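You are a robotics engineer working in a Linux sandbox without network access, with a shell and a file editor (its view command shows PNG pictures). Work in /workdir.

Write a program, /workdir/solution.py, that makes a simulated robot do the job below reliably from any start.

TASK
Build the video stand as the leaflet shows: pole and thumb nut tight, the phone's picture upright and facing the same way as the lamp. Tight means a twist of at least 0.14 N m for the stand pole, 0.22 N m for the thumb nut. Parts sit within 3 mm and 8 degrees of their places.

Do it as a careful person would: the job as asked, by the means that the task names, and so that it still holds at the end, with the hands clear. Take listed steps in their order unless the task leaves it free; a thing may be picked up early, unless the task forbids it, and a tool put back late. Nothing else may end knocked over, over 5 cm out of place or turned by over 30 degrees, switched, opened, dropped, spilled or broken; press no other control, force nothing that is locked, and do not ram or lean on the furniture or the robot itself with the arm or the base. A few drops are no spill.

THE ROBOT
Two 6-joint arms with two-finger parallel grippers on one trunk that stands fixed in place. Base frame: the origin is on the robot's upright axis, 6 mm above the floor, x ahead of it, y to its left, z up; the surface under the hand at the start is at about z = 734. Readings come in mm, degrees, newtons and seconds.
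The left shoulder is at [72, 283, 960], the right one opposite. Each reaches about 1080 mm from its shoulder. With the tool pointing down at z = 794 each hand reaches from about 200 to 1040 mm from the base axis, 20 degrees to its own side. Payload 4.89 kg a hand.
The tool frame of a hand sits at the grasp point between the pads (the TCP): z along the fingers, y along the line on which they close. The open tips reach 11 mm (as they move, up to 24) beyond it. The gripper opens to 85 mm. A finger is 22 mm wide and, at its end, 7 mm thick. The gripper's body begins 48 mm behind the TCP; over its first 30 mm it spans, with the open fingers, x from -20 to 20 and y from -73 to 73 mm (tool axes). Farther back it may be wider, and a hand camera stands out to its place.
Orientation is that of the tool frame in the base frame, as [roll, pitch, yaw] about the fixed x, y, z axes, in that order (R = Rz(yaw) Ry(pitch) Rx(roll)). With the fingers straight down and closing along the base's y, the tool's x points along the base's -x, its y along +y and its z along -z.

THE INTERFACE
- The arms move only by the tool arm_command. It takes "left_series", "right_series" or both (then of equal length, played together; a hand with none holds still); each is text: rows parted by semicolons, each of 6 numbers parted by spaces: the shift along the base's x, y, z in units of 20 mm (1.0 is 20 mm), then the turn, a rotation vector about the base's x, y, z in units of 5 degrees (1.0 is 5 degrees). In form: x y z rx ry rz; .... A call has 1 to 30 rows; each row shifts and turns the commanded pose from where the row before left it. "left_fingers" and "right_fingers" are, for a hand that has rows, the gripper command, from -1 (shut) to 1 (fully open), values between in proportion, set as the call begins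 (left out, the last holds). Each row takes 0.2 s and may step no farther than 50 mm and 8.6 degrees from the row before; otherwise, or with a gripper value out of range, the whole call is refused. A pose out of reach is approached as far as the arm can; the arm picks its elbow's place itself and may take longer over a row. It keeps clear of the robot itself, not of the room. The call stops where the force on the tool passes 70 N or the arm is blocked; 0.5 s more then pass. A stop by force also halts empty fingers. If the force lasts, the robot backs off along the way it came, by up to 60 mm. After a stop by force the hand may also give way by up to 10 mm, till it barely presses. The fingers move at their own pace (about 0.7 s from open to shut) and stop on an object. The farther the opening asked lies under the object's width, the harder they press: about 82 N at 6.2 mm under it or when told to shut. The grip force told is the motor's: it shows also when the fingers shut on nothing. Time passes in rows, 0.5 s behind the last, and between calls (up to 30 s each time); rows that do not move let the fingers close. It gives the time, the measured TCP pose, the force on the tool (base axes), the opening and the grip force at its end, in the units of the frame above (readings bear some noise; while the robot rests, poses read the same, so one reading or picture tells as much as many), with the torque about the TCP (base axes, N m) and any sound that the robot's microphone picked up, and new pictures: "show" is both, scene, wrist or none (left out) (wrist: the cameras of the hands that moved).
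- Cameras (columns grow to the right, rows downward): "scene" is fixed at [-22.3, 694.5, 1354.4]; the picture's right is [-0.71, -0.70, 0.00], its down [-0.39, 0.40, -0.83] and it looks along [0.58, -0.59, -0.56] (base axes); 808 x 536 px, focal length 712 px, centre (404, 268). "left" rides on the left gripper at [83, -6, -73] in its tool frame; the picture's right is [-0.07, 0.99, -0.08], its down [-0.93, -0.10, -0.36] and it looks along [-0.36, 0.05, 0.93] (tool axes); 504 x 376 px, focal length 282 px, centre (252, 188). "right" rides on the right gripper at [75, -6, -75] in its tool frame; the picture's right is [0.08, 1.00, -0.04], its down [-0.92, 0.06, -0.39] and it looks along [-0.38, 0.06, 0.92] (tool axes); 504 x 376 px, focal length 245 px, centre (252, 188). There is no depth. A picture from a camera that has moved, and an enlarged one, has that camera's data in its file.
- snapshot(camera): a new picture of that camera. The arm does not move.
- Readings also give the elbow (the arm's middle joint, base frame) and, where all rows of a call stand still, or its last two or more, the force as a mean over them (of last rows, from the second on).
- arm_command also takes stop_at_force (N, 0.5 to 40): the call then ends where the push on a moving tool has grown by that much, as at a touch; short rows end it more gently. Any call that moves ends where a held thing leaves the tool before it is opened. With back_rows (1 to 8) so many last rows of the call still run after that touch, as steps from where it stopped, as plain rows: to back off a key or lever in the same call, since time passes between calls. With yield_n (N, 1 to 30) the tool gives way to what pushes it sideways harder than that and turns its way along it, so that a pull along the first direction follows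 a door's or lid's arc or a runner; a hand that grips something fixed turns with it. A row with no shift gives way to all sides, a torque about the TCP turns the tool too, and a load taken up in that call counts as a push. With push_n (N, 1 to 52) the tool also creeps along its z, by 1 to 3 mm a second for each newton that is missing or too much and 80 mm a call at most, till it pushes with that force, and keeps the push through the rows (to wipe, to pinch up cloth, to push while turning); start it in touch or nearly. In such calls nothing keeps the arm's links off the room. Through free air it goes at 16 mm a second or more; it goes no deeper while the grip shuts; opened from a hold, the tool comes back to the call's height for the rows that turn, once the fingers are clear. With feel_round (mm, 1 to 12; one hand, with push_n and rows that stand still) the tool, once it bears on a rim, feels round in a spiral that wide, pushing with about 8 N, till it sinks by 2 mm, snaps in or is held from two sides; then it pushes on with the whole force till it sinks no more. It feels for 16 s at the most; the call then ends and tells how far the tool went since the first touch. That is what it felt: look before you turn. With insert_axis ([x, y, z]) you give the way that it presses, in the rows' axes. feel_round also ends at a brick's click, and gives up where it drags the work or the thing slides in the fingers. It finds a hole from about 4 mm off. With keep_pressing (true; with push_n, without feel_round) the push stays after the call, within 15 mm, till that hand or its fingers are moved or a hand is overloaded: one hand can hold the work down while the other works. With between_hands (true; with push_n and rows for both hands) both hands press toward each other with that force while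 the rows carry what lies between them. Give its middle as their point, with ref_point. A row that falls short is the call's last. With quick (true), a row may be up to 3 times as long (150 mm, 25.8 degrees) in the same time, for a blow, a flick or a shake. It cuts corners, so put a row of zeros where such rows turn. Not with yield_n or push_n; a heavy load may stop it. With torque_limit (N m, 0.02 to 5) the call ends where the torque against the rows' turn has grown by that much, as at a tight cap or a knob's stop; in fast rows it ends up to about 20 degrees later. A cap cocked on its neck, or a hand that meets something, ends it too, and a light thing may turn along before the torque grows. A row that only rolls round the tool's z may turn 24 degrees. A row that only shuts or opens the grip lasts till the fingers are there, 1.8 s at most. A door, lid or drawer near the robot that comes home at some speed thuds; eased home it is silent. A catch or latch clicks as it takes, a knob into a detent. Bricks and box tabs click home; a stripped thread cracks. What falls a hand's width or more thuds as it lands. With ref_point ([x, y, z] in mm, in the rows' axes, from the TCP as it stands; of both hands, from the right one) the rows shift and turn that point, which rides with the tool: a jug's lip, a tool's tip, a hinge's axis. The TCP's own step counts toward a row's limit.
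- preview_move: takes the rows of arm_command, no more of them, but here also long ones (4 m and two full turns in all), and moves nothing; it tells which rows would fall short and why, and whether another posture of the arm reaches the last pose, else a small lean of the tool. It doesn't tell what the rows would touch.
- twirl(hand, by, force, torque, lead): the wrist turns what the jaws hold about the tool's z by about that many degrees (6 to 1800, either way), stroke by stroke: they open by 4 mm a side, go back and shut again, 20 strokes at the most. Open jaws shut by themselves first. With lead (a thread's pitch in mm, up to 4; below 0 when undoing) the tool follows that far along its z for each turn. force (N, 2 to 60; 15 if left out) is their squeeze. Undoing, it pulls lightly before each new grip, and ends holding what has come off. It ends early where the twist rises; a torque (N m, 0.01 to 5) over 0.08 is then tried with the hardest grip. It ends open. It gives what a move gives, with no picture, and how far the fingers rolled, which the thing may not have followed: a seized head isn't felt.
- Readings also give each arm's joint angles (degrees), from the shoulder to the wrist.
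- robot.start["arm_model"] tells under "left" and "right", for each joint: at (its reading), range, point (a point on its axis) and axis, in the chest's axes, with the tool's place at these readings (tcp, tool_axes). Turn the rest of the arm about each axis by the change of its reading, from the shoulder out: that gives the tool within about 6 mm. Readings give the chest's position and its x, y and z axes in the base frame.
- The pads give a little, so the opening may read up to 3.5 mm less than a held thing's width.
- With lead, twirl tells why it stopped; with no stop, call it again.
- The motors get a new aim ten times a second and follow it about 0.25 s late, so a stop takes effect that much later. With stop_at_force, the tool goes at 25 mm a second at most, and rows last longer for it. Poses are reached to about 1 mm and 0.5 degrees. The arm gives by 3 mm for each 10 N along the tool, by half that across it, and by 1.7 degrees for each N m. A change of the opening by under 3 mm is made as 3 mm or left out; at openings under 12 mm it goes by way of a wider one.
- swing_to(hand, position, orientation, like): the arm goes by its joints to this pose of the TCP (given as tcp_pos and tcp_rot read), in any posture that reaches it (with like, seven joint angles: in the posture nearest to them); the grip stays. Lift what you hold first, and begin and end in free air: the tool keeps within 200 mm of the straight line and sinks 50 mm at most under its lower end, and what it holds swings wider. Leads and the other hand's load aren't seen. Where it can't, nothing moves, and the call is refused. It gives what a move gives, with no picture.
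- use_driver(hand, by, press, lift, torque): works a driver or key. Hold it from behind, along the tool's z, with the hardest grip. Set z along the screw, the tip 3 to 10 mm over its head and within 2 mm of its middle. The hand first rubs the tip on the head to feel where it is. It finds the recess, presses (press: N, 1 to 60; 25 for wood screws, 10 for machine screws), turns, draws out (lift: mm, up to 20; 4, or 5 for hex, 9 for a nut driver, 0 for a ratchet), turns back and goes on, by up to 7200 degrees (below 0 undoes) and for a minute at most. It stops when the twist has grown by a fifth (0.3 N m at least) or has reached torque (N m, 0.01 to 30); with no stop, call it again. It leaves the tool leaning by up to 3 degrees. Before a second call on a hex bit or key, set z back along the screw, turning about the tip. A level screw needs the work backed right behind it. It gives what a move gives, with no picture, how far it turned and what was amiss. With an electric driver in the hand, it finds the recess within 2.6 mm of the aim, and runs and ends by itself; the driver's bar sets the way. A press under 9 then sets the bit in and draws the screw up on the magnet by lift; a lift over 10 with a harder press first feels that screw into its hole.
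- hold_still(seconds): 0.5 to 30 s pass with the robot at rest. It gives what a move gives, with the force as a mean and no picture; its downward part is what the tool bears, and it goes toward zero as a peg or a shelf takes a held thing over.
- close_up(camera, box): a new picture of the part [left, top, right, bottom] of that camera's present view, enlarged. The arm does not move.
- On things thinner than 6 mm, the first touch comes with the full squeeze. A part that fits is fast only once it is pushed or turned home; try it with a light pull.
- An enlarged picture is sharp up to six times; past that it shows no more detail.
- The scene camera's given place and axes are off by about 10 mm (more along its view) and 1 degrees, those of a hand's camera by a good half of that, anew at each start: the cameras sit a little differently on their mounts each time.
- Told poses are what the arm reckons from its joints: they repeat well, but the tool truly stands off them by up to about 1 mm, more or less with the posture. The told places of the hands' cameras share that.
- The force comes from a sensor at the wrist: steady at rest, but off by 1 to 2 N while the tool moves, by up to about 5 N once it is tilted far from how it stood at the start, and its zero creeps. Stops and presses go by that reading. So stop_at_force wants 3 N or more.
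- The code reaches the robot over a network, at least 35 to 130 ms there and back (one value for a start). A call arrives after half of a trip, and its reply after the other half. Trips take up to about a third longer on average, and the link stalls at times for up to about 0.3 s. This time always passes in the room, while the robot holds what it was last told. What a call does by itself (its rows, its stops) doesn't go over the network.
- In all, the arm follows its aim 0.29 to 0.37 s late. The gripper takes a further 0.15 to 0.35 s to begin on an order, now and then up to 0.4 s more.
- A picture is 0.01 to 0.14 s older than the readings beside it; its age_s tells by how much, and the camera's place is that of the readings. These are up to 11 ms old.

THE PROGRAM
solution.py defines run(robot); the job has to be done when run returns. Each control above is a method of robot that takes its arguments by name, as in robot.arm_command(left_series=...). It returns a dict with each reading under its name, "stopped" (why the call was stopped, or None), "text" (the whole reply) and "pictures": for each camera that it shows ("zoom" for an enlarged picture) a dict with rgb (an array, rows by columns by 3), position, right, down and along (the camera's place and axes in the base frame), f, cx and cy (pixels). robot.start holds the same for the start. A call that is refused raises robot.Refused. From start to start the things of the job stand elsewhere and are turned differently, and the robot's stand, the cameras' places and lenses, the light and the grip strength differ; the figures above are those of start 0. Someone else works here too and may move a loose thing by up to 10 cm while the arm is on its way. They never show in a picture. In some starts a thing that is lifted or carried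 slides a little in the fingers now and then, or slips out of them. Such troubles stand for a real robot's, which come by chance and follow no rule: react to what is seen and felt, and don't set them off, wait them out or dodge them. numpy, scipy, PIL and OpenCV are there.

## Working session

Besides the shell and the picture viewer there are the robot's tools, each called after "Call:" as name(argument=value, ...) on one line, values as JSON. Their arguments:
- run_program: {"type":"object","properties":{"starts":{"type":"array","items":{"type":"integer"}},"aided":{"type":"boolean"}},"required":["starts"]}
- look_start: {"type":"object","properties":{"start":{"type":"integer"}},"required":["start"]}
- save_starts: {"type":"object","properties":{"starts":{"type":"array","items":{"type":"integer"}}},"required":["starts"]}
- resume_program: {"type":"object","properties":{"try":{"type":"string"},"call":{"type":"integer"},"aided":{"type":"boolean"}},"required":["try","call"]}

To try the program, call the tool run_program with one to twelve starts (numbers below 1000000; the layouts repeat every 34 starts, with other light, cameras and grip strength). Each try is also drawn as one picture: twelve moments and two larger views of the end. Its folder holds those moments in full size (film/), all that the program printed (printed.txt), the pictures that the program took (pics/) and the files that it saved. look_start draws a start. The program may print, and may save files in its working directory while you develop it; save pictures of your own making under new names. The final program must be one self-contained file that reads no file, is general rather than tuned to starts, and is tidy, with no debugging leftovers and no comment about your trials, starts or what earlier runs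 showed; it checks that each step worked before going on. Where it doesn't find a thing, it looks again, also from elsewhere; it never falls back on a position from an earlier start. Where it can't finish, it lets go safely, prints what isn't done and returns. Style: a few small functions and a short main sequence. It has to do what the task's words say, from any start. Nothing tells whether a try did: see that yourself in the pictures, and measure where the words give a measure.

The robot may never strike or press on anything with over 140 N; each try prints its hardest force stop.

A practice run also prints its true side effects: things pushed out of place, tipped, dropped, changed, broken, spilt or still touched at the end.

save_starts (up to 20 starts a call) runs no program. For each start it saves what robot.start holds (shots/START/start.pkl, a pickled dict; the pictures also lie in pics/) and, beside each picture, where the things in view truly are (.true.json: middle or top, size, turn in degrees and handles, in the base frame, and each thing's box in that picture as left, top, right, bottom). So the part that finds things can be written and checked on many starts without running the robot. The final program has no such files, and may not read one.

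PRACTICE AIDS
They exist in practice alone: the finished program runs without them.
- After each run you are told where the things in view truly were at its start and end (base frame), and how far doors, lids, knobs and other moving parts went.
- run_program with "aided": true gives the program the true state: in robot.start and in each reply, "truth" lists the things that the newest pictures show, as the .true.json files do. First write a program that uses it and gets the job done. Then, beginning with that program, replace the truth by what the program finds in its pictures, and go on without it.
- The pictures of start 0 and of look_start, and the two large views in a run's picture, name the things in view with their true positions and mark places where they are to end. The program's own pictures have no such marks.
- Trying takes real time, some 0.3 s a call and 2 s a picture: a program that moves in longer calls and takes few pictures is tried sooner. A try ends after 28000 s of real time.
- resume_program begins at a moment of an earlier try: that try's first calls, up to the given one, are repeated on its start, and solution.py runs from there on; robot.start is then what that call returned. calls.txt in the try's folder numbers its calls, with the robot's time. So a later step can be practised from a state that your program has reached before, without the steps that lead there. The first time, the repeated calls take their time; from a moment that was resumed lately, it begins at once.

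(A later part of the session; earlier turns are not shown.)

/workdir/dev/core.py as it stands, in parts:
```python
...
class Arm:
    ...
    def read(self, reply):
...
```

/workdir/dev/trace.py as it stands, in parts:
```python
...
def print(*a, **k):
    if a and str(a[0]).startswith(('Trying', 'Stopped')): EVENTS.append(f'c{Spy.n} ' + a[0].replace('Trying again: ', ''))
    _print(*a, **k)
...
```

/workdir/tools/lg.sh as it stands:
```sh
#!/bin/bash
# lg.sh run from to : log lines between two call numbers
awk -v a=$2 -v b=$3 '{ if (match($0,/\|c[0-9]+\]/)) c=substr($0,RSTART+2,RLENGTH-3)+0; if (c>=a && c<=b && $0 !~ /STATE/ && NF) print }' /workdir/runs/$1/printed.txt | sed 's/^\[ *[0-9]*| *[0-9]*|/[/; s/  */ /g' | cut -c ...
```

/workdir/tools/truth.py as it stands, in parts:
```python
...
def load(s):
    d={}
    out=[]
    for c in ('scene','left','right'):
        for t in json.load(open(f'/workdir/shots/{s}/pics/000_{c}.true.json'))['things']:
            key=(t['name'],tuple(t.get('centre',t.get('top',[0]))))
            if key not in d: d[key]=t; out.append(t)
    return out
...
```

```bash
cd /workdir && for s in 0 1 9 21 33; do echo "--- $s"; awk '/===== thumb nut/{f=1} /===== lamp.s riser/{f=0} f' runs/026_start$s/printed.txt | sed 's/^\[ *[0-9]*| *[0-9]*|/[/; s/  */ /g' | grep -v "STATE\|fit \|^$" | cut -c1-230 | head -22; done
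```

```text
--- 0
[c284] ===== thumb nut
[c292] sight thumb nut 2 views [-0.6 -0.9 0.1 0. 0. ]
[c293] grasp thumb nut right cost 3.6 w 30.3 lean 0/0 err [-0.6 -0.9 0.1 0. 0. ]
[c302] held d [-0. -0.4 0.5] F [-0.2, 0.1, 0.2] M [-0.05, -0.04, 0.03] open 29.6 81.5
[c314] lowered 5.8 d [-0.1 -0.3 5.8] F [-1.7, -0.8, -0.4] M [0.02, -0.1, 0.02] open 29.2 81.9
[c318] < twirl ['hand', 'by', 'force', 'torque', 'lead'] fingers rolled: 590.0 | strokes: 4 | stopped: the grip shut on nothing
[c318] snug roll -26 d [ 3.1 0.2 12.2] F [-0.2, 0.2, -0.3] M [-0.03, -0.05, 0.01] open 0.0 44.6
[c319] TRUE d foot [535.0, 120.0, 760.0] y-13.0 t0 [746.0, 773.0]; d pole [535.0, 120.0, 803.0] y-85.0 t0 [764.0, 843.0]; ss bar [516.0, 113.0, 827.0] y-71.0 t0 [821.0, 833.0]; mb nut [535.0, 120.0, 845.0] y-94.0 t0 [837.0, 853.0]
Trying again: the fingers missed the thumb nut.
[c336] sight thumb nut 2 views [-0.8 -1.7 -0.4 0. 0.6]
[c336] grasp thumb nut left cost 1.6 w 30.3 lean 0/0 err [-0.8 -1.7 -0.4 0. 0. ]
[c343] held d [ 0.7 0.4 -0.3] F [0.1, 2.1, 1.1] M [0.14, -0.16, 0.0] open 29.6 81.6
[c346] < twirl ['hand', 'by', 'force', 'torque', 'lead'] fingers rolled: 950.0 | strokes: 6
[c347] < twirl ['hand', 'by', 'force', 'torque', 'lead'] fingers rolled: 82.0 | strokes: 3 | stopped: the twist at the wrist rose to the torque asked for
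[c347] snug roll 74 d [ 0.1 0.5 -0.2] F [-0.2, 0.0, -0.4] M [0.0, -0.04, 0.0] open 42.8 0.1
[c348] TRUE d foot [535.0, 120.0, 760.0] y-13.0 t0 [746.0, 773.0]; d pole [535.0, 120.0, 803.0] y-74.0 t0 [764.0, 843.0]; ss bar [517.0, 109.0, 827.0] y-61.0 t0 [821.0, 833.0]; mb nut [535.0, 120.0, 841.0] y-162.0 t0 [833.0, 849.0
[c363] tighten True 0.36 push 16 roll 85 d [0.5 0.4 1.7] F [-2.6, 0.3, 4.3] M [0.05, -0.11, 0.4] open 29.2 81.7
[c363] Mz 9 9 10 9 10 10 11 10 9 9 10 42
[c364] TRUE d foot [535.0, 119.0, 760.0] y-13.0 t0 [746.0, 773.0]; d pole [535.0, 119.0, 803.0] y-85.0 t0 [764.0, 843.0]; ss bar [516.0, 113.0, 827.0] y-71.0 t0 [821.0, 833.0]; mb nut [535.0, 119.0, 841.0] y-173.0 t0 [833.0, 849.0
The thumb nut is in its place.
--- 1
[c202] ===== thumb nut
[c209] sight thumb nut 2 views [-1.3 -0.7 0.1 0. 0. ]
[c210] grasp thumb nut left cost 2.0 w 29.8 lean 0/0 err [-1.3 -0.7 0.1 0. 0. ]
[c217] held d [ 0.6 -0.4 0.4] F [0.0, -0.2, 0.6] M [0.03, 0.01, 0.01] open 30.8 54.5
[c226] lowered 9.3 d [-0.3 0.1 9.3] F [0.3, 0.2, 0.9] M [-0.02, 0.04, 0.0] open 30.8 55.0
[c237] lowered 9.3 d [ 0. -0.2 9.3] F [0.1, 0.5, 1.1] M [0.0, 0.11, -0.01] open 30.8 54.2
[c246] lowered 9.4 d [-0.7 0. 9.3] F [-0.1, -0.2, 0.7] M [0.02, 0.12, -0.02] open 30.8 54.4
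[c258] lowered 9.8 d [-0.4 0.4 9.8] F [0.9, -0.5, 0.4] M [0.05, 0.15, 0.01] open 30.8 54.5
[c267] lowered 8.5 d [-0.1 -1. 8.5] F [0.7, -3.1, 0.5] M [0.09, 0.09, -0.02] open 30.8 54.4
[c269] < arm_command ['push_n', 'torque_limit'] stopped in row 4 (left hand): the torque grew by the amount asked; the commanded pose is now the measured one
[c271] < twirl ['hand', 'by', 'force', 'torque', 'lead'] fingers rolled: 181.0 | strokes: 4 | stopped: the twist at the wrist rose to the torque asked for
[c271] snug roll 12 d [-3.3 1.4 10.2] F [0.5, -0.3, -0.4] M [0.04, 0.08, -0.01] open 45.2 0.1
[c272] TRUE d foot [527.0, -48.0, 761.0] y-106.0 t0 [747.0, 774.0]; d pole [527.0, -48.0, 803.0] y101.0 t0 [764.0, 842.0]; ss bar [514.0, -34.0, 827.0] y-137.0 t0 [821.0, 833.0]; mb nut [527.0, -48.0, 848.0] y157.0 t0 [840.0, 856.
[c320] tighten False 0.36 push 16 roll 57 d [-1.9 1.1 -0.3] F [0.9, 1.4, 6.9] M [-0.12, 0.63, 0.01] open 29.3 54.7
[c320] Mz 2 2 -2 0 1 1 1 0 0 0 1 0 0 1 -1 -1 -2 0 -1 -1 2 0 0 0 2 3 1 2 0 0 0 0 0 -1 -1 -1 0 2 0 1 1 0 -3 0 0
[c321] TRUE d foot [528.0, -49.0, 761.0] y-106.0 t0 [747.0, 774.0]; d pole [528.0, -49.0, 803.0] y100.0 t0 [764.0, 842.0]; ss bar [514.0, -35.0, 827.0] y-138.0 t0 [821.0, 833.0]; mb nut [528.0, -49.0, 848.0] y112.0 t0 [840.0, 856.
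[c322] < twirl ['hand', 'by', 'force', 'torque', 'lead'] fingers rolled: 114.0 | strokes: 4 | stopped: the twist at the wrist rose to the torque asked for
[c322] snug roll -4 d [-1.6 0.3 -0.5] F [0.5, 0.0, 0.6] M [0.03, 0.11, -0.02] open 43.3 0.1
[c323] TRUE d foot [528.0, -49.0, 761.0] y-106.0 t0 [747.0, 774.0]; d pole [528.0, -49.0, 803.0] y100.0 t0 [764.0, 842.0]; ss bar [514.0, -34.0, 827.0] y-138.0 t0 [821.0, 833.0]; mb nut [528.0, -49.0, 847.0] y-8.0 t0 [840.0, 855.0
[c371] tighten False 0.36 push 16 roll 42 d [-0.7 -0.9 -0.2] F [1.2, 1.6, 5.4] M [-0.22, 0.76, -0.02] open 29.3 54.8
[c371] Mz -1 -1 1 1 -1 1 0 0 1 2 -1 -1 1 -1 -4 -1 0 0 2 1 1 0 1 1 1 2 1 1 0 0 0 2 0 0 1 -1 1 1 2 1 1 1 0 0 2
[c372] TRUE d foot [529.0, -50.0, 761.0] y-106.0 t0 [747.0, 774.0]; d pole [529.0, -50.0, 803.0] y100.0 t0 [764.0, 842.0]; ss bar [515.0, -36.0, 827.0] y-138.0 t0 [821.0, 833.0]; mb nut [529.0, -50.0, 847.0] y-52.0 t0 [840.0, 855.
--- 9
[c224] ===== thumb nut
[c231] sight thumb nut 2 views [-0.1 0.1 -1.2 0. 0. ]
[c231] grasp thumb nut left cost 3.1 w 29.8 lean 0/0 err [-0.1 0.1 -1.2 0. 0. ]
[c239] held d [ 0. -0.2 0. ] F [0.2, 0.0, 0.0] M [-0.03, 0.06, 0.02] open 29.4 29.7
[c252] lowered 6.9 d [ 0.2 -0.1 6.9] F [0.3, 0.3, -0.2] M [-0.07, 0.04, 0.01] open 28.8 29.6
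[c256] < twirl ['hand', 'by', 'force', 'torque', 'lead'] fingers rolled: 980.0 | strokes: 6
[c257] < twirl ['hand', 'by', 'force', 'torque', 'lead'] fingers rolled: 900.0 | strokes: 6
[c258] < twirl ['hand', 'by', 'force', 'torque', 'lead'] fingers rolled: 0.0 | strokes: 2 | stopped: the twist at the wrist rose to the torque asked for
[c258] snug roll -26 d [ 0.3 -0.7 1.1] F [0.2, -0.2, -0.2] M [0.01, 0.03, 0.0] open 42.9 0.0
[c259] TRUE d foot [682.0, 5.0, 770.0] y162.0 t0 [757.0, 784.0]; d pole [682.0, 5.0, 813.0] y124.0 t0 [774.0, 852.0]; ss bar [669.0, -10.0, 837.0] y-43.0 t0 [831.0, 843.0]; mb nut [682.0, 5.0, 850.0] y-156.0 t0 [843.0, 858.0];
[c282] tighten True 0.36 push 18 roll -6 d [ 0.8 -0.8 1. ] F [0.5, -0.8, 6.9] M [-0.09, 0.11, 0.23] open 28.8 29.3
[c282] Mz 8 9 8 11 9 12 12 21 24 27 29 27 31 27 30 26 34 35 34 37
[c283] TRUE d foot [683.0, 5.0, 770.0] y162.0 t0 [757.0, 784.0]; d pole [683.0, 5.0, 813.0] y118.0 t0 [774.0, 852.0]; ss bar [668.0, -8.0, 837.0] y-49.0 t0 [831.0, 843.0]; mb nut [683.0, 5.0, 850.0] y-173.0 t0 [843.0, 858.0];
The thumb nut is in its place.
--- 21
[c268] ===== thumb nut
[c275] sight thumb nut 2 views [-0.2 -0.1 -0.5 0. -0.6]
[c276] grasp thumb nut left cost 3.9 w 30.6 lean 23/0 err [-0.2 -0.1 -0.5 0. -0.6]
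[c286] held d [ 0. 0.2 -0.2] F [1.3, 0.6, 1.6] M [-0.01, 0.11, 0.04] open 30.8 68.7
[c298] lowered 8.1 d [-0.9 0.1 8.1] F [-2.9, 1.1, 1.7] M [0.01, 0.07, 0.02] open 29.1 68.4
[c302] < twirl ['hand', 'by', 'force', 'torque', 'lead'] fingers rolled: 970.0 | strokes: 6
[c303] < twirl ['hand', 'by', 'force', 'torque', 'lead'] fingers rolled: 900.0 | strokes: 6
[c304] < twirl ['hand', 'by', 'force', 'torque', 'lead'] fingers rolled: 304.0 | strokes: 4 | stopped: the twist at the wrist rose to the torque asked for
[c304] snug roll 66 d [-0.4 0.1 1.6] F [0.5, -0.4, 0.7] M [0.05, 0.06, 0.01] open 43.7 0.1
[c305] TRUE d foot [513.0, 40.0, 774.0] y-114.0 t0 [760.0, 788.0]; d pole [513.0, 40.0, 818.0] y116.0 t0 [778.0, 858.0]; ss bar [495.0, 51.0, 842.0] y-120.0 t0 [836.0, 848.0]; mb nut [513.0, 40.0, 856.0] y95.0 t0 [848.0, 864.0];
[c339] tighten True 0.36 push 18 roll 97 d [ 0.1 -0.9 -0.6] F [-1.8, -1.6, 4.9] M [0.02, 0.05, 0.22] open 29.1 68.6
[c339] Mz 9 9 4 0 -2 -9 -11 0 10 10 10 11 11 12 14 12 14 14 15 3 15 15 17 18 19 18 15 15 13 28 46
[c340] TRUE d foot [513.0, 40.0, 774.0] y-114.0 t0 [760.0, 788.0]; d pole [513.0, 40.0, 818.0] y102.0 t0 [778.0, 858.0]; ss bar [498.0, 54.0, 842.0] y-133.0 t0 [836.0, 848.0]; mb nut [513.0, 40.0, 856.0] y80.0 t0 [848.0, 864.0];
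The thumb nut is in its place.
--- 33
[c218] ===== thumb nut
[c225] sight thumb nut 2 views [-0.2 0.5 0.7 0. 0. ]
[c226] grasp thumb nut left cost 2.0 w 31.0 lean 0/0 err [-0.2 0.5 0.7 0. 0. ]
[c233] held d [-0.2 -0.1 0.3] F [0.3, -0.3, 0.8] M [0.03, 0.07, 0.01] open 31.6 37.8
[c242] lowered 6.5 d [-0.2 0. 6.5] F [0.7, -0.3, 0.9] M [0.03, 0.06, 0.01] open 31.6 37.2
[c246] < twirl ['hand', 'by', 'force', 'torque', 'lead'] fingers rolled: 1020.0 | strokes: 7
[c247] < twirl ['hand', 'by', 'force', 'torque', 'lead'] fingers rolled: 843.0 | strokes: 7 | stopped: the twist at the wrist rose to the torque asked for
[c247] snug roll 78 d [ 0.6 -0.1 2.2] F [0.1, 0.0, 0.3] M [-0.01, 0.0, 0.0] open 46.4 0.1
[c248] TRUE d foot [699.0, 99.0, 767.0] y172.0 t0 [753.0, 781.0]; d pole [699.0, 99.0, 812.0] y-40.0 t0 [772.0, 853.0]; ss bar [680.0, 105.0, 837.0] y-108.0 t0 [831.0, 843.0]; mb nut [699.0, 99.0, 851.0] y-176.0 t0 [843.0, 859.0];
[c280] tighten True 0.36 push 16 roll 107 d [ 0.7 -0.3 -0.4] F [-2.0, 0.2, 7.0] M [0.07, 0.02, 0.23] open 29.5 31.4
[c280] Mz 8 9 9 10 10 9 9 8 9 20 18 16 15 11 10 6 4 4 -3 -7 -5 -3 6 19 25 33 26 34 37
[c281] TRUE d foot [700.0, 99.0, 767.0] y172.0 t0 [753.0, 781.0]; d pole [700.0, 99.0, 812.0] y-49.0 t0 [772.0, 853.0]; ss bar [681.0, 108.0, 837.0] y-117.0 t0 [831.0, 843.0]; mb nut [700.0, 99.0, 851.0] y171.0 t0 [843.0, 859.0];
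The thumb nut is in its place.
```

```bash
cd /workdir && tools/lg.sh 026_start1 217 270 260 | grep "fit measure\|lowered"; for s in 0 9 21 33; do echo "-- $s"; grep "fit measure thumb\|fit measure stand pole" runs/026_start$s/printed.txt | sed 's/  */ /g' | cut -c1-220; done; sed -n 268,274p runs/026_start1/calls.txt | cut -c1-300; ls runs/026_start1 | grep "ov_02"
```

```text
[c224] fit measure thumb nut 0.64 moved [-0.1 0. 0. ] [ 0.1 0.1 -0.6] stand pole 0.46 moved [ 0.6 -1.3 0. ] [0. 0. 0.2]
[c226] lowered 9.3 d [-0.3 0.1 9.3] F [0.3, 0.2, 0.9] M [-0.02, 0.04, 0.0] open 30.8 55.0
[c233] fit measure thumb nut 0.61 moved [-0.2 0. 0.1] [0. 0.2 0.2] stand pole 0.44 moved [0. 0.2 0.2] [ 0. 0. -0.2]
[c237] lowered 9.3 d [ 0. -0.2 9.3] F [0.1, 0.5, 1.1] M [0.0, 0.11, -0.01] open 30.8 54.2
[c244] fit measure thumb nut 0.57 moved [ 0.1 0. -0. ] [ 0.1 -0.1 -0.2] stand pole 0.48 moved [-0.4 0.6 -0.5] [ 0. -0. 0.4]
[c246] lowered 9.4 d [-0.7 0. 9.3] F [-0.1, -0.2, 0.7] M [0.02, 0.12, -0.02] open 30.8 54.4
[c253] fit measure thumb nut 0.68 moved [-0.1 0. -0. ] [ 0.1 -0. 0.7] stand pole 0.45 moved [ 0.2 -0.6 0.1] [-0. 0. -0.4]
[c258] lowered 9.8 d [-0.4 0.4 9.8] F [0.9, -0.5, 0.4] M [0.05, 0.15, 0.01] open 30.8 54.5
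[c265] fit measure thumb nut 0.71 moved [ 0. -0. 0.] [ 0. -0. -0.9] stand pole 0.48 moved [-0.2 0.2 0. ] [0. 0. 0.2]
[c267] lowered 8.5 d [-0.1 -1. 8.5] F [0.7, -3.1, 0.5] M [0.09, 0.09, -0.02] open 30.8 54.4
-- 0
[ 422| 146|c91] fit measure stand pole 0.56 moved [ 0. -0.1 0. ] [ 0.7 0.4 -0. ]
[ 463| 150|c118] fit measure stand pole 0.55 moved [-0.2 -0.1 0. ] [-0. 0.2 -0.7]
[ 503| 153|c150] fit measure stand pole 0.41 moved [ 0.1 0.1 -0.2] [ 0.1 0.1 -0. ] stand foot 0.70 moved [0.2 0.2 0.2] [-0. -0. -0.]
[ 822| 170|c309] fit measure thumb nut 0.65 moved [ 0. 0.1 -0. ] [0.2 0. 0. ] stand pole 0.54 moved [0.7 0.8 0.4] [-0. 0. 1.]
-- 9
[ 398| 130|c84] fit measure stand pole 0.49 moved [-0. 0. 0.] [ 0.4 -0.3 0. ]
[ 440| 134|c116] fit measure stand pole 0.45 moved [-0. -0. 0.] [-0. -0. -0.5]
[ 479| 137|c148] fit measure stand pole 0.37 moved [-0. -0. -0.] [ 0. -0. -2.1] stand foot 0.67 moved [ 0.3 0.2 -0. ] [ 0. -0. -1.5]
[ 727| 145|c247] fit measure thumb nut 0.63 moved [ 0.1 0. -0. ] [ 0.1 -0. 0.6] stand pole 0.44 moved [-0.3 0.3 -0.8] [-0. 0. -2.4]
-- 21
[ 399| 122|c93] fit measure stand pole 0.51 moved [-0. -0. -0.] [-0. 0. -0.1]
[ 438| 124|c123] fit measure stand pole 0.38 moved [-0.2 0. 0.2] [ 0.1 -0.1 -0.3] stand foot 0.69 moved [ 0.2 -0.1 0.2] [-0. -0. 1.2]
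[ 748| 141|c293] fit measure thumb nut 0.61 moved [ 0. -0. -0.] [-0.1 0.1 0.4] stand pole 0.52 moved [0.1 0.1 0.1] [ 0. -0. 2.7]
-- 33
[ 419| 137|c93] fit measure stand pole 0.49 moved [-0. -0. -0.] [ 0. -0. -0.2]
[ 458| 139|c125] fit measure stand pole 0.36 moved [-0. -0. -0.] [ 0. -0. -0.1] stand foot 0.66 moved [-0.4 0.2 -0.3] [ 0. 0. -1.1]
[ 721| 148|c240] fit measure thumb nut 0.64 moved [ 0.1 0.1 -0.1] [ 0. -0.1 -2.3] stand pole 0.45 moved [-0.6 -0.7 0.6] [ 0. -0. 0.4]
268 541.0 s arm_command
269 542.7 s arm_command
270 543.8 s arm_command
271 571.2 s twirl
272 571.3 s snapshot
273 572.4 s arm_command
274 574.7 s arm_command
ov_0202_sits.jpg
ov_0214_grasp.jpg
ov_0224_<lambda>.jpg
ov_0224_measure.jpg
ov_0233_<lambda>.jpg
ov_0233_measure.jpg
ov_0244_<lambda>.jpg
ov_0244_measure.jpg
ov_0253_<lambda>.jpg
ov_0253_measure.jpg
ov_0265_<lambda>.jpg
ov_0265_measure.jpg
```

```bash
cd /workdir && sed -n 170,246p src/d_vision.py
```

```text
    def covers(self, thing):
        """The share of the thing that lies within the picture."""
        return self.frames(self.project(put(thing.frame, thinned(thing.shape.cloud, 80)))).mean()


def fit(groups, views, others, reaches, calibrate=False, level=()):
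    """Moves each group of things as one until their edges lie on the pictured ones, in ever finer rounds.

    The first thing of a group counts most; if it is among the level ones, the group keeps its tilt. With calibrate,
    the cameras' mounts and the size of the very first thing are found as well. Gives each group's likeness.
    """
    arms = list(dict.fromkeys(view.arm for view in views))
    sizes = [6] * len(groups) + [3] * len(views) + [6] * len(arms) + [1]
    keys = [id(item) for item in (*groups, *views, *arms)] + ["size"]
    slots = dict(zip(keys, np.split(np.arange(sum(sizes)), np.cumsum(sizes))))

    def motion(points, across, pivot):
        return np.c_[across, np.radians(np.cross(points - pivot, across))]

    for reach in reaches:
        blocks, offsets, weights = [np.zeros((0, sum(sizes)))], [[]], [[]]
        for view, group in product(views, groups):
            for thing in filter(view.covers, group):
                points, across, offset, weight = view.outline(thing, others, reach)
                block, axes = np.zeros((len(points), sum(sizes))), view.pose[:3, :3]
                block[:, slots[id(group)]] = motion(points, across, group[0].middle)
                block[:, slots[id(view)]] = -across @ axes
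                if calibrate:
                    block[:, slots[id(view.arm)]] = -motion(points, across, view.eye) @ np.kron(np.eye(2), axes)
                    block[:, -1] = (thing is groups[0][0]) * (across * (points - thing.pose[:3, 3])).sum(1) / 300
                blocks.append(block)
                offsets.append(offset)
                weights.append(weight * (1 if thing is group[0] else 0.15))
        stiffness, pull = np.full(sum(sizes), 0.02), np.zeros(sum(sizes))
        for view in views:
            stiffness[slots[id(view)]], pull[slots[id(view)]] = 8, -8 * view.nudge
        for group in groups:
            stiffness[slots[id(group)][3:5]] += 1e6 * (group[0] in level)
        step = robust_step(np.vstack(blocks), np.concatenate(offsets), np.concatenate(weights), stiffness, pull, reach)
        for group in groups:
            (shift, turn), pivot = step[slots[id(group)]].reshape(2, 3), group[0].middle
            for thing in group:
                thing.pose = pose(shift) @ turned(thing.pose, turn, pivot)
        for view in views:
            view.nudge = view.nudge + step[slots[id(view)]]
        for arm in arms:
            arm.mount_error = arm.mount_error @ pose(*step[slots[id(arm)]].reshape(2, 3))
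        groups[0][0].size *= 1 + step[-1] / 300
    scores = [likeness(group, views, others) for group in groups]
    for view in views:
        view.nudge = np.zeros(3)
    return scores


def robust_step(jacobian, offsets, weights, stiffness, pull, reach):
    """Damped least squares that pays less and less heed to stray offsets."""
    step = np.zeros(len(stiffness))
    for spread in (0.8, 0.5, 0.3, 0.25, 0.25):
        weighted = jacobian.T * weights / (1 + ((offsets - jacobian @ step) / (spread * reach)) ** 2) ** 2
        step = np.linalg.solve(weighted @ jacobian + np.diag(stiffness), weighted @ offsets + pull)
    return step


def likeness(group, views, others):
    """How well the pictures bear out the poses of these things, by their edges and colours, from 0 to 1."""
    edges, colours = [], []
    for thing, view in product(group, views):
        if view.covers(thing):
            edges += list(view.outline(thing, others, 1.5)[3])
            points, expected = thing.shape.seen_skin(put(inv(thing.frame), view.eye), 300)
            points = put(thing.frame, points)
            shown = view.shows(points, [other for other in others if other.name != thing.name])
            colours += list(view.has(expected[shown], view.project(points[shown])))
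    return np.mean(edges) * np.mean(colours) if min(len(edges), len(colours)) > 15 else 0.0
```

View /workdir/runs/026_start1/ov_0224_measure.jpg

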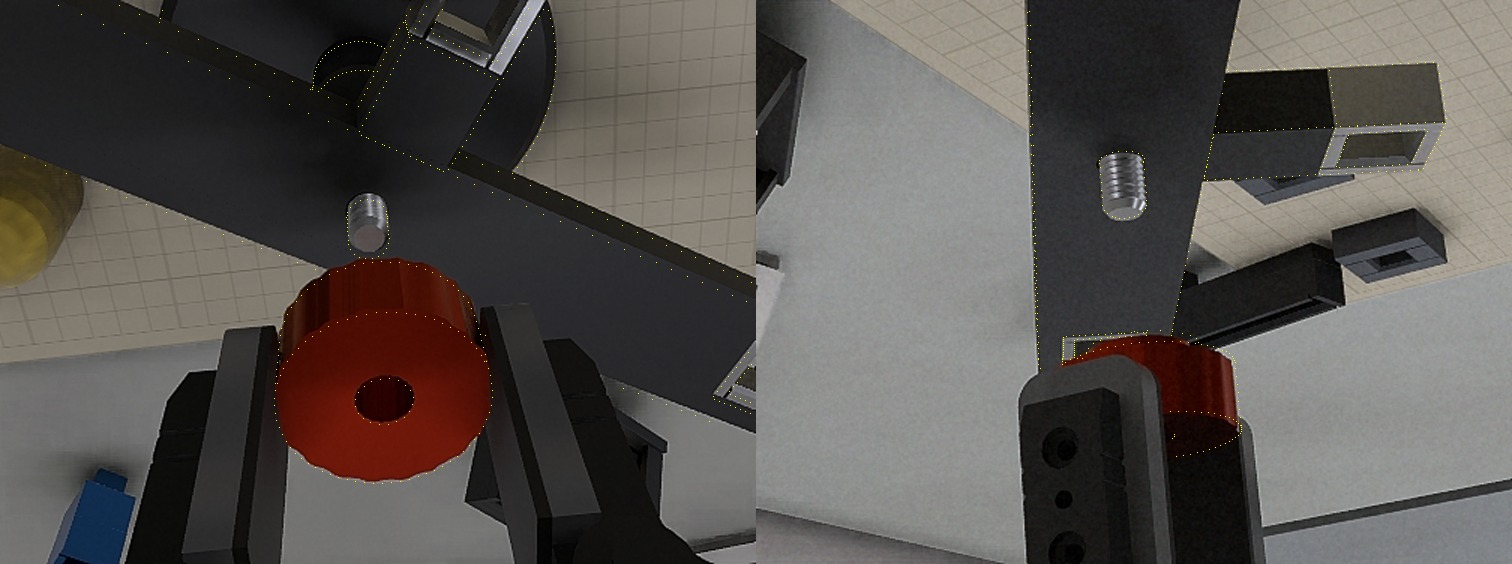

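```bash
cd /workdir && cat > /tmp/a.py <<'E'
import pickle,glob,numpy as np,sys
from scipy.spatial.transform import Rotation as R
np.set_printoptions(precision=2,suppress=True,linewidth=200)
for f in sorted(glob.glob('runs/02[36]_start*/fit_*_measure.pkl')):
    d=pickle.load(open(f,'rb')); t=d['things']
    if t[0][0] not in('thumb nut','stand pole') or len(t)<2: continue
    P=t[0][1]; tools=[h[1] for h in d['views'][0]['hands']]
    T=min(tools,key=lambda T:np.linalg.norm(T[:3,3]-P[:3,3]))
    H=np.linalg.inv(T)@P; k=t[0][2]
    z={'thumb nut':10,'stand pole':38}[t[0][0]]
    print(f[5:-12],t[0][0],'grip pt in tool',(H@[0,0,z*k,1])[:3],'axis',np.degrees(H[:2,2]),'tool tilt',np.degrees(T[:2,2]),'parent',t[1][1][:3,3],np.degrees(t[1][1][:2,2]))
E
python /tmp/a.py
```

```text
023_start0/fit_0164 stand pole grip pt in tool [-0.26 -0.56 12.36] axis [0.   0.32] tool tilt [0.12 0.07] parent [534.02 116.61 746.17] [0. 0.]
023_start0/fit_0290 thumb nut grip pt in tool [-0.67 -0.3  20.28] axis [-0.02 -0.07] tool tilt [-0.31 -0.32] parent [534.06 112.77 764.17] [0. 0.]
023_start1/fit_0119 stand pole grip pt in tool [ 1.76 -0.43 12.91] axis [5.4  0.23] tool tilt [-0.19 -0.13] parent [527.8  -49.22 747.1 ] [-0. -0.]
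023_start2/fit_0117 stand pole grip pt in tool [ 0.53 -0.81 13.29] axis [0.16 0.16] tool tilt [ 0.26 -0.14] parent [506.01  11.86 743.69] [0. 0.]
023_start2/fit_0247 thumb nut grip pt in tool [-0.18 -0.43 20.76] axis [-0.13  0.03] tool tilt [-0.07 -0.07] parent [505.19  10.35 761.39] [0. 0.]
023_start4/fit_0144 stand pole grip pt in tool [-0.14  0.01 13.1 ] axis [-0.3   0.46] tool tilt [-0.07  0.12] parent [569.91  35.65 761.06] [-0.  0.]
023_start4/fit_0280 thumb nut grip pt in tool [-0.19  0.16 21.42] axis [ 0.01 -0.15] tool tilt [0.04 0.22] parent [570.4   35.12 778.95] [-0.  0.]
023_start8/fit_0117 stand pole grip pt in tool [-0.5  -0.25 13.15] axis [-0.02  0.91] tool tilt [-0.    0.14] parent [446.33 -88.62 743.8 ] [0. 0.]
023_start8/fit_0282 thumb nut grip pt in tool [-0.29 -0.01 19.47] axis [-0.39  0.2 ] tool tilt [0.14 0.  ] parent [447.16 -88.77 761.92] [0. 0.]
023_start9/fit_0238 stand pole grip pt in tool [-0.67 -1.96 11.16] axis [ 4.31 -2.7 ] tool tilt [0.12 0.34] parent [682.52   5.48 755.78] [-0. -0.]
023_start9/fit_0372 stand pole grip pt in tool [ 0.36 -0.19 12.56] axis [ 0.14 -0.09] tool tilt [-0. -0.] parent [683.16  58.43 755.89] [-0. -0.]
023_start9/fit_0491 thumb nut grip pt in tool [ 0.13  0.2  21.49] axis [ 0.59 -0.15] tool tilt [-0.07  0.27] parent [683.29  58.31 772.82] [-0. -0.]
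026_start0/fit_0150 stand pole grip pt in tool [ 0.07 -0.13 12.5 ] axis [0.59 0.19] tool tilt [-0.24 -0.15] parent [534.02 116.68 746.08] [0. 0.]
026_start0/fit_0309 thumb nut grip pt in tool [-1.1   0.11 21.14] axis [ 0.92 -0.02] tool tilt [-0.79  0.15] parent [535.66 119.21 764.44] [0. 0.]
026_start1/fit_0124 stand pole grip pt in tool [-1.02 -0.46 13.09] axis [ 0.65 -0.28] tool tilt [-0.19 -0.12] parent [527.03 -49.05 746.99] [-0. -0.]
026_start1/fit_0224 thumb nut grip pt in tool [ 0.01 -0.43 21.72] axis [-0.19  0.45] tool tilt [ 0.1  -0.03] parent [527.85 -49.19 764.17] [-0. -0.]
026_start1/fit_0233 thumb nut grip pt in tool [ 0.56 -0.18 21.78] axis [-5.67  0.47] tool tilt [0.54 0.48] parent [527.9  -48.99 764.36] [-0. -0.]
026_start1/fit_0244 thumb nut grip pt in tool [ 0.6   0.04 22.49] axis [-9.83 -0.09] tool tilt [ 5.81 -1.51] parent [527.51 -48.39 763.83] [-0. -0.]
026_start1/fit_0253 thumb nut grip pt in tool [ 1.15 -0.44 22.23] axis [-14.45   0.86] tool tilt [ 9.51 -2.94] parent [527.76 -49.03 763.89] [-0. -0.]
026_start1/fit_0265 thumb nut grip pt in tool [ 0.3  -0.19 22.8 ] axis [-8.09  0.75] tool tilt [13.81 -3.23] parent [527.58 -48.8  763.91] [-0. -0.]
026_start21/fit_0123 stand pole grip pt in tool [-0.09 -0.   11.7 ] axis [0.25 0.07] tool tilt [0. 0.] parent [512.61  40.52 760.02] [-0.  0.]
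026_start21/fit_0293 thumb nut grip pt in tool [-0.52  0.   22.39] axis [0.02 0.06] tool tilt [-0.12 -0.07] parent [512.89  40.58 777.56] [-0. -0.]
026_start33/fit_0125 stand pole grip pt in tool [ 0.56  0.12 12.4 ] axis [-0.35 -0.2 ] tool tilt [ 0.27 -0.16] parent [698.95  99.51 753.16] [-0. -0.]
026_start33/fit_0240 thumb nut grip pt in tool [-0.11  0.36 23.2 ] axis [0.23 0.04] tool tilt [ 0.14 -0.03] parent [699.03  99.06 771.74] [-0. -0.]
026_start9/fit_0148 stand pole grip pt in tool [ 0.17  0.66 13.4 ] axis [0.01 0.22] tool tilt [-0.1  -0.02] parent [682.69   5.68 755.96] [-0. -0.]
026_start9/fit_0247 thumb nut grip pt in tool [-0.24  0.39 23.44] axis [ 0.95 -0.41] tool tilt [-0.2  0.2] parent [682.46   5.61 772.7 ] [-0. -0.]
```

```bash
cd /workdir; tools/lg.sh 026_start33 375 450 200 | grep "fit measure\|lowered\|Trying\|grasp \|held"; echo; for f in runs/0[12]*/printed.txt; do grep -H -B3 "slipped" $f | grep -v EVENTS | sed 's/  */ /g; s/runs.//; s/.printed.txt//' | grep -v "^[^ ]*- *$" | cut -c1-210; done | head -50
```

```text
[c377] held d [0.7 0.1 0.4] F [0.4, -0.5, 1.4] M [0.09, 0.08, 0.0] open 17.2 28.3
[c385] fit measure phone cradle 0.61 moved [-0.2 -0.1 0.1] [0.1 0.2 0. ] cross bar 0.45 moved [ 0.1 -0.4 -0.5] [0. 0. 0.]
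[c390] lowered 10.4 d [-0.5 -0.1 10.3] F [-2.3, 1.1, 0.7] M [0.06, 0.13, -0.04] open 17.2 27.9
[c397] fit measure phone cradle 0.61 moved [-0.1 0. 0.1] [ 0.1 0.1 -0. ] cross bar 0.44 moved [ 0.3 0.1 -0.1] [0. 0. 0.]
[c402] lowered 10.0 d [-0.9 0.1 10. ] F [-0.9, 0.3, 0.3] M [0.06, 0.06, -0.02] open 17.2 28.0
[c409] fit measure phone cradle 0.60 moved [-0.2 -0.1 -0. ] [ 0.1 0.3 -0. ] cross bar 0.44 moved [-0.1 0.1 -0.1] [ 0. 0. -0.]
[c412] lowered 12.6 d [ 0. 0.2 12.7] F [0.2, -0.2, 1.2] M [0.05, 0.04, 0.01] open 17.2 28.3
[c419] fit measure phone cradle 0.61 moved [-0.1 -0. 0.1] [ 0. 0.1 -0. ] cross bar 0.44 moved [0. 0. 0.1] [0. 0. 0.]
[c421] lowered 10.4 d [-0.1 0.3 10.5] F [-0.9, 0.3, 0.4] M [0.03, 0.06, -0.02] open 17.2 27.9
[c428] fit measure phone cradle 0.60 moved [-0.3 0. 0.1] [0.2 0.4 0. ] cross bar 0.45 moved [ 0.3 0.2 -0.2] [ 0. 0. -0.]
[c433] lowered 10.8 d [-0.3 -0.5 10.8] F [0.4, 0.1, 0.0] M [0.0, 0.05, 0.01] open 17.2 28.1
[c440] fit measure phone cradle 0.60 moved [0. 0.1 0. ] [-0. 0.1 0. ] cross bar 0.44 moved [-0.5 -0.1 0.3] [ 0. 0. -0.]
[c445] lowered 11.8 d [-0.1 0. 11.7] F [0.3, 0.5, 1.1] M [-0.06, 0.01, -0.01] open 17.2 27.8
Trying again: the phone cradle did not go in.

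023_start9-[ 459| 132|c105] held d [-0.9 -0.5 2.4] F [-2.2, 1.2, 5.7] M [-0.08, -0.12, -0.08] open 25.0 30.1
023_start9-[ 461| 132|c106] set_down stand pole [627. 221. 754.6] tilt 0
023_start9-[ 463| 132|c107] < arm_command [] stopped in row 5 (left hand): the held thing left the tool; the commanded pose is now the measured one
023_start9:Trying again: the stand pole slipped out of the fingers.
023_start9-[ 1850| 266|c715] set_down phone cradle [603.1 -69.3 754.6] tilt 0
023_start9-[ 1858| 267|c719] VERDICT BAD ['phone cradle', 'microphone holder', 'video lamp', 'microphone', 'amber diffuser', 'lamp battery', 'windscreen', 'demo phone', 'video lamp yaw', 'demo phone yaw'] | rad
026_start0-[ 686| 155|c195] fit grasp cross bar 0.64 moved [ 0.5 0.4 -0.5] [-0. 0. 0.1]
026_start0-[ 695| 155|c201] held d [-0.2 0.2 0.6] F [-1.7, 0.4, 1.2] M [-0.03, -0.22, -0.01] open 31.6 79.5
026_start0-[ 696| 155|c202] < arm_command ['stop_at_force'] stopped in row 5 (left hand): the held thing left the tool; the commanded pose is now the measured one
026_start0:Trying again: the cross bar slipped out of the fingers.
026_start0-The video stand is built.
026_start0-[ 2013| 227|c813] VERDICT OK | yaw -1 yaw 1 turns [-13.0, -85.0, -173.0] were [[-13.0, -85.0, -173.0]]
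026_start9-[ 1520| 180|c637] fit grasp demo phone 0.73 moved [-0.3 -0.1 0.8] [-0. -0. 0.2]
026_start9-[ 1526| 180|c641] held d [-0.1 -0.1 0.5] F [-0.5, 0.2, 1.3] M [-0.05, -0.06, 0.01] open 8.0 23.2
026_start9-[ 1533| 181|c643] < arm_command [] stopped in row 5 (right hand): the held thing left the tool; the commanded pose is now the measured one
026_start9:Trying again: the demo phone slipped out of the fingers.
026_start9-The video stand is built.
026_start9-[ 1692| 197|c759] VERDICT OK | yaw 0 yaw 0 turns [162.0, 118.0, -173.0] were [[162.0, 118.0, -173.0]]
```

```bash
cd /workdir && tools/lg.sh 026_start33 360 378 200 | grep "grasp \|held\|sight"; tools/lg.sh 026_start33 446 540 200 | grep "fit measure\|lowered\|Trying\|grasp \|held\|=====\|set_down" | head -14
```

```text
[c366] sight phone cradle 2 views [-0.6 0.1 0.7 -0.2 0. ]
[c367] grasp phone cradle left cost 2.2 w 17.1 lean 0/0 err [-0.6 0.1 0.7 -0.2 0. ]
[c371] fit grasp phone cradle 0.70 moved [-0.2 -0.1 0.4] [-0. 0. 0.]
[c377] held d [0.7 0.1 0.4] F [0.4, -0.5, 1.4] M [0.09, 0.08, 0.0] open 17.2 28.3
[c446] set_down phone cradle [572.8 169.6 753. ] tilt 0
[c453] fit measure phone cradle 0.63 moved [-0.2 -0.2 0.1] [-0.4 0.1 -0. ]
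[c458] lowered 1.2 d [-0.4 -0.1 1.3] F [0.3, -0.2, 1.6] M [0.03, 0.05, -0.01] open 17.2 28.2
[c474] grasp phone cradle left cost 2.2 w 17.1 lean 0/0 err [-0.4 -0.1 0.7 -0. 0. ]
[c478] fit grasp phone cradle 0.68 moved [-0.4 -0.1 0.3] [0. 0. 0.]
[c481] held d [-0.2 0.3 -0.1] F [0.4, -0.4, 0.8] M [0.06, 0.05, 0.0] open 17.2 28.1
[c488] fit measure phone cradle 0.62 moved [-0.3 -0.1 0.1] [ 0.1 0.3 -0. ] cross bar 0.45 moved [ 0.2 0.4 -0.6] [0. 0. 0.]
[c493] lowered 10.3 d [-0.8 -0.7 10.2] F [-0.2, 0.6, 0.6] M [0.0, 0.09, -0.02] open 17.2 27.8
[c500] fit measure phone cradle 0.61 moved [-0.3 -0.2 0.1] [ 0.1 0.2 -0. ] cross bar 0.44 moved [-0.1 -0.1 0.2] [0. 0. 0.1]
[c505] lowered 10.8 d [-0.7 -0.1 10.8] F [-1.2, 0.2, 1.2] M [0.06, 0.02, -0.03] open 17.2 27.8
[c512] fit measure phone cradle 0.60 moved [-0.2 -0.1 0.1] [0. 0.1 0. ] cross bar 0.45 moved [-0. 0.2 0.2] [ 0. 0. -0.]
[c517] lowered 10.6 d [-1. -0.5 10.5] F [-0.6, -0.8, 1.2] M [-0.01, 0.02, 0.01] open 17.2 28.3
[c524] fit measure phone cradle 0.61 moved [-0.2 -0.1 0.1] [0.1 0.2 0. ] cross bar 0.44 moved [-0.2 -0.2 0.1] [ 0. 0. -0.]
[c529] lowered 10.8 d [ 0.1 0. 10.8] F [-0.3, 0.4, 0.5] M [0.04, 0.13, 0.0] open 17.2 28.6
```

View /workdir/runs/026_start33/ov_0397_measure.jpg

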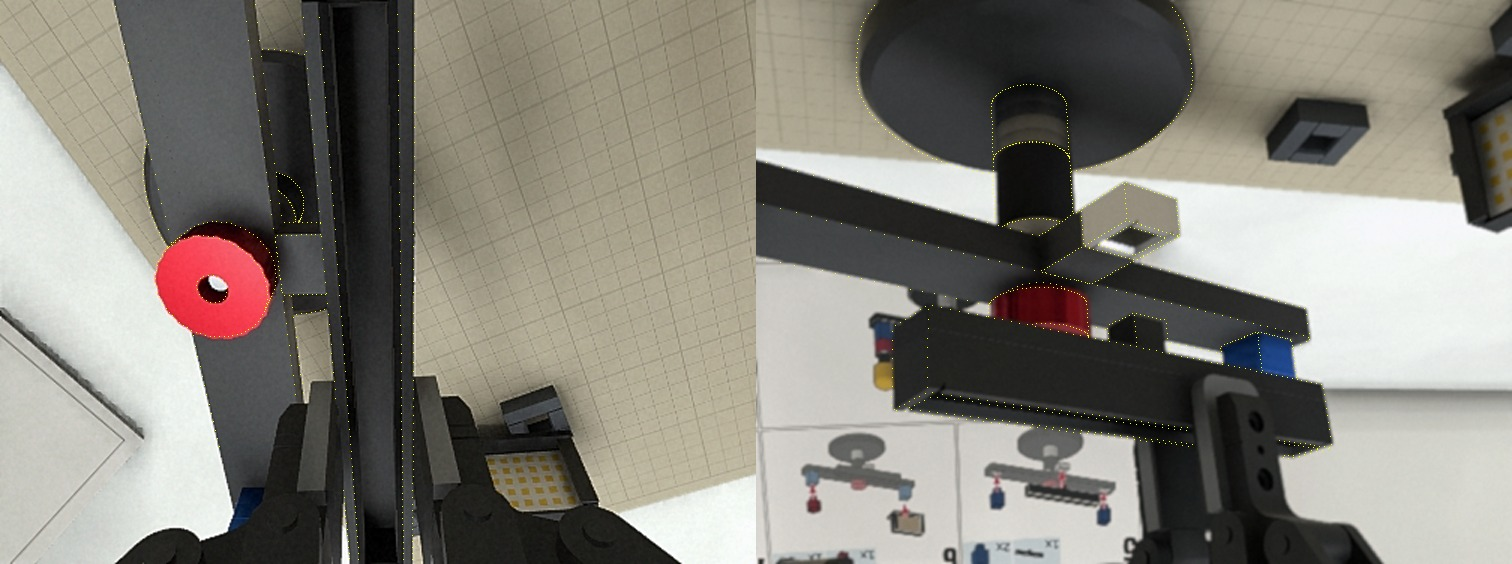

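```bash
cd /workdir && tools/lg.sh 026_start33 530 560 200 | grep "fit measure\|lowered\|Trying\|grasp \|held\|=====\|set_down\|sits" | head -7; cat > tools/inhand.py <<'E'
import pickle,glob,numpy as np,sys
np.set_printoptions(precision=1,suppress=True,linewidth=200)
for f in sorted(glob.glob(f'runs/{sys.argv[1]}/fit_*_measure.pkl')):
    d=pickle.load(open(f,'rb')); t=d['things']
    if sys.argv[2] not in t[0][0] or len(t)<2: continue
    P=t[0][1]; tools=[h[1] for h in d['views'][0]['hands']]
    T=min(tools,key=lambda T:np.linalg.norm(T[:3,3]-P[:3,3]))
    H=np.linalg.inv(T)@P; Q=t[1][1]; L=np.linalg.inv(Q)@P
    print(f[5:-12],'origin in tool',H[:3,3],'axis',np.degrees(H[:2,2]),'tool tilt',np.degrees(T[:2,2]),'parent',Q[:3,3],'%.1f'%np.degrees(np.arctan2(Q[1,0],Q[0,0])),'rel',L[:3,3],'k %.3f'%t[0][2])
E
python tools/inhand.py 026_start33 cradle
```

```text
[c536] fit measure phone cradle 0.60 moved [-0. -0. 0.] [ 0. 0. -0.] cross bar 0.44 moved [ 0.3 0.1 -0.2] [0. 0. 0.]
[c541] lowered 1.1 d [-0.9 -0.2 1. ] F [0.2, -0.8, 1.3] M [-0.06, 0.02, -0.01] open 17.2 28.2
[c545] fit sits phone cradle 0.61 moved [ 1.4 -0. -0.7] [ 0.3 0.1 -0. ] cross bar 0.46 moved [-0.2 0.1 0.1] [ 0. 0. -0.]
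[c545] ===== microphone holder
[c552] grasp microphone holder right cost 2.1 w 28.0 lean 0/0 err [-0.2 1.1 -0.1 -5.3 0. ]
[c556] fit grasp microphone holder 0.52 moved [ 0.5 -0.4 -0.5] [-0. -0. 0.8]
026_start33/fit_0385 origin in tool [20.2  2.1 42.8] axis [-0.  -3.6] tool tilt [ 0.2 -0.1] parent [700.2  98.4 830.2] -117.0 rel [ -0.  -49.6  38.9] k 0.999
026_start33/fit_0397 origin in tool [20.4  2.  43. ] axis [ 0.1 -4. ] tool tilt [ 3.4 -1.5] parent [700.5  98.5 830.1] -117.0 rel [  0.  -47.5  37.2] k 0.999
026_start33/fit_0409 origin in tool [20.6  2.3 42.9] axis [-0.  -4.2] tool tilt [ 3.7 -1.8] parent [700.4  98.6 830. ] -117.0 rel [  0.1 -47.4  38.1] k 0.999
026_start33/fit_0419 origin in tool [20.3  2.  43.1] axis [ 0.1 -4. ] tool tilt [ 3.7 -1.8] parent [700.5  98.6 830.1] -117.0 rel [ -0.4 -48.1  37.7] k 0.999
026_start33/fit_0428 origin in tool [20.2  2.4 42.8] axis [ 0.1 -4.1] tool tilt [ 3.7 -1.8] parent [700.8  98.8 829.8] -117.0 rel [  0.4 -47.6  38.2] k 0.999
026_start33/fit_0440 origin in tool [20.3  2.4 42.8] axis [ 0.  -3.9] tool tilt [ 3.9 -2.3] parent [700.3  98.7 830.1] -117.0 rel [ -0.1 -47.2  37.1] k 0.999
026_start33/fit_0488 origin in tool [20.1  1.8 42.8] axis [-0.2 -2.9] tool tilt [-0.  -0.1] parent [700.4  98.5 829.8] -117.0 rel [  0.8 -50.1  38.7] k 0.999
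026_start33/fit_0500 origin in tool [20.5  1.7 42.5] axis [-0.2 -3.3] tool tilt [ 2.9 -1.1] parent [700.3  98.4 830. ] -116.9 rel [ -0.  -47.4  38.6] k 0.999
026_start33/fit_0512 origin in tool [20.3  2.2 42.5] axis [-0.3 -3.4] tool tilt [ 3.1 -1.4] parent [700.3  98.6 830.2] -117.0 rel [ -1.2 -47.1  38.3] k 0.999
026_start33/fit_0524 origin in tool [20.5  2.1 42.3] axis [-0.2 -3.5] tool tilt [ 3.1 -1.4] parent [700.1  98.4 830.4] -117.0 rel [ -1.  -47.3  37.8] k 0.999
026_start33/fit_0536 origin in tool [20.5  1.9 42.5] axis [-0.2 -3.5] tool tilt [ 3.1 -1.4] parent [700.4  98.5 830.2] -117.0 rel [ -0.3 -48.   38.1] k 0.999
```

```bash
cd /workdir && cat > /tmp/a.py <<'E'
import pickle,glob,numpy as np,sys,re,collections
np.set_printoptions(precision=1,suppress=True,linewidth=200)
out=collections.defaultdict(list)
for f in sorted(glob.glob('runs/02[0-6]_start*/fit_*_measure.pkl')):
    d=pickle.load(open(f,'rb')); t=d['things']
    if len(t)<2: continue
    c=int(f[-16:-12]); txt=open(f.rsplit('/',1)[0]+'/printed.txt').read()
    m=[(int(a),float(b)) for a,b in re.findall(r'c(\d+)\]\s+lowered (-?[\d.]+)',txt) if c<int(a)<c+9]
    P=t[0][1]; tools=[h[1] for h in d['views'][0]['hands']]
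    T=min(tools,key=lambda T:np.linalg.norm(T[:3,3]-P[:3,3]))
    H=np.linalg.inv(T)@P; y=H[1,:3]  # tool y in part
    i=np.abs(y).argmax(); rnd=t[0][0] in('thumb nut','stand pole','microphone','windscreen','microphone holder')
    dev=np.degrees([y[2]] if rnd else np.delete(y,i))
    out[t[0][0]].append('%s>%s'%(','.join('%.1f'%v for v in dev),'%.0f'%m[0][1] if m else '?'))
for k,v in out.items(): print(k,' '.join(v))
E
python /tmp/a.py
```

```text
stand pole 0.3>6 0.6>5 0.5>6 0.1>6 0.3>5 0.2>? 0.2>5 0.5>6 0.9>5 -2.7>? -0.1>4 0.2>5 -0.3>5 0.1>4 -0.2>5 0.2>4
cross bar -0.2,-0.0>0 0.0,-0.1>0 -0.5,-0.2>1 0.6,-0.1>-0 -0.6,-0.0>1 -0.4,-0.1>0 0.0,-0.5>0 -0.4,-0.5>2 0.3,-0.0>-0 -0.0,-0.1>0 -0.1,-0.4>22 -0.1,-0.5>1 -0.0,-0.4>21 0.0,-0.4>21 0.0,-0.3>0 0.1,-0.1>0
thumb nut -0.3>7 0.4>7 -0.9>7 -0.1>6 0.0>7 -0.1>7 0.2>7 -0.1>6 0.3>7 -0.0>6 0.5>9 0.5>9 -0.1>9 0.9>10 0.7>8 0.1>8 0.0>6 -0.4>7
lamp's riser -0.1,-0.4>0 0.5,1.5>-0 -0.9,0.1>0 -0.0,-0.2>8 -0.0,-0.2>0 -1.2,-1.1>0 -0.0,-0.1>1 -0.6,-1.1>-0 -1.1,-0.8>0 0.3,-0.6>1 0.4,-0.1>0 0.5,1.5>0
microphone's riser -1.0,-1.1>0 -1.0,0.9>0 -3.7,1.6>8 -0.6,0.5>9 -0.8,0.6>0 -0.4,0.8>8 0.4,0.6>-0 -0.2,-0.5>0 1.0,0.2>0 -0.1,0.4>0 -0.3,0.6>0 1.7,0.2>9 1.1,-0.2>0 0.5,0.4>-0 0.1,-1.9>-0
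phone cradle -0.0,1.0>-0 -0.0,-0.9>9 0.0,-0.1>0 0.1,-0.8>-0 -0.2,-1.1>0 0.1,-0.8>0 -0.0,-0.3>0 -0.0,-3.0>9 0.1,-1.4>-0 -0.1,-1.0>1 -0.2,-3.6>10 -0.1,-4.0>10 -0.1,-4.2>13 -0.1,-4.0>10 -0.0,-4.1>11 -0.1,-3.9>12 0.1,-2.9>10 -0.0,-3.3>11 -0.1,-3.4>11 -0.1,-3.5>11 -0.1,-3.5>1 0.0,0.1>0
microphone holder 0.4>-1 -0.3>-0 0.2>-1 0.4>8 0.4>-1 -0.2>-1 1.1>0 -0.2>-1 0.4>-0 0.4>-1 -0.5>-0
video lamp -0.3,-0.3>-1 -0.7,0.0>-0 -0.5,-0.1>-0 0.4,-0.3>-1 -0.0,-0.5>1 0.1,-0.2>-1 0.6,-0.1>1 -0.1,0.0>-0 -0.4,-0.1>-1
microphone 0.3>-0 0.0>-0 -0.7>-0 -0.7>-0 -0.6>0 -0.6>0 0.3>0 -0.1>-0 -0.3>-0
amber diffuser -0.0,-0.0>0 -0.5,0.1>0 0.3,0.1>0 -0.2,-0.5>0 -0.5,0.3>0 -0.1,-0.0>0 0.1,0.1>0 0.0,-0.1>0 -0.1,-0.1>0
lamp battery 0.4,0.5>0 -0.4,1.4>0 0.9,0.0>-0 0.4,0.1>0 -0.1,-0.4>0 -0.0,0.4>0 -0.6,1.1>0 0.7,0.5>1 0.6,0.4>-1
windscreen -0.2>-3 -2.4>-3 -2.6>-4 -1.5>-3 -2.7>-3 -1.5>-4 2.1>-3 -2.7>-3 0.6>? 1.5>-3 -1.8>-4
demo phone -0.1,0.1>-0 0.1,0.0>-0 0.1,0.9>0 0.9,1.2>? -0.0,-0.1>0 0.8,-0.2>2 -0.1,0.1>-0 -0.4,-0.4>0
```

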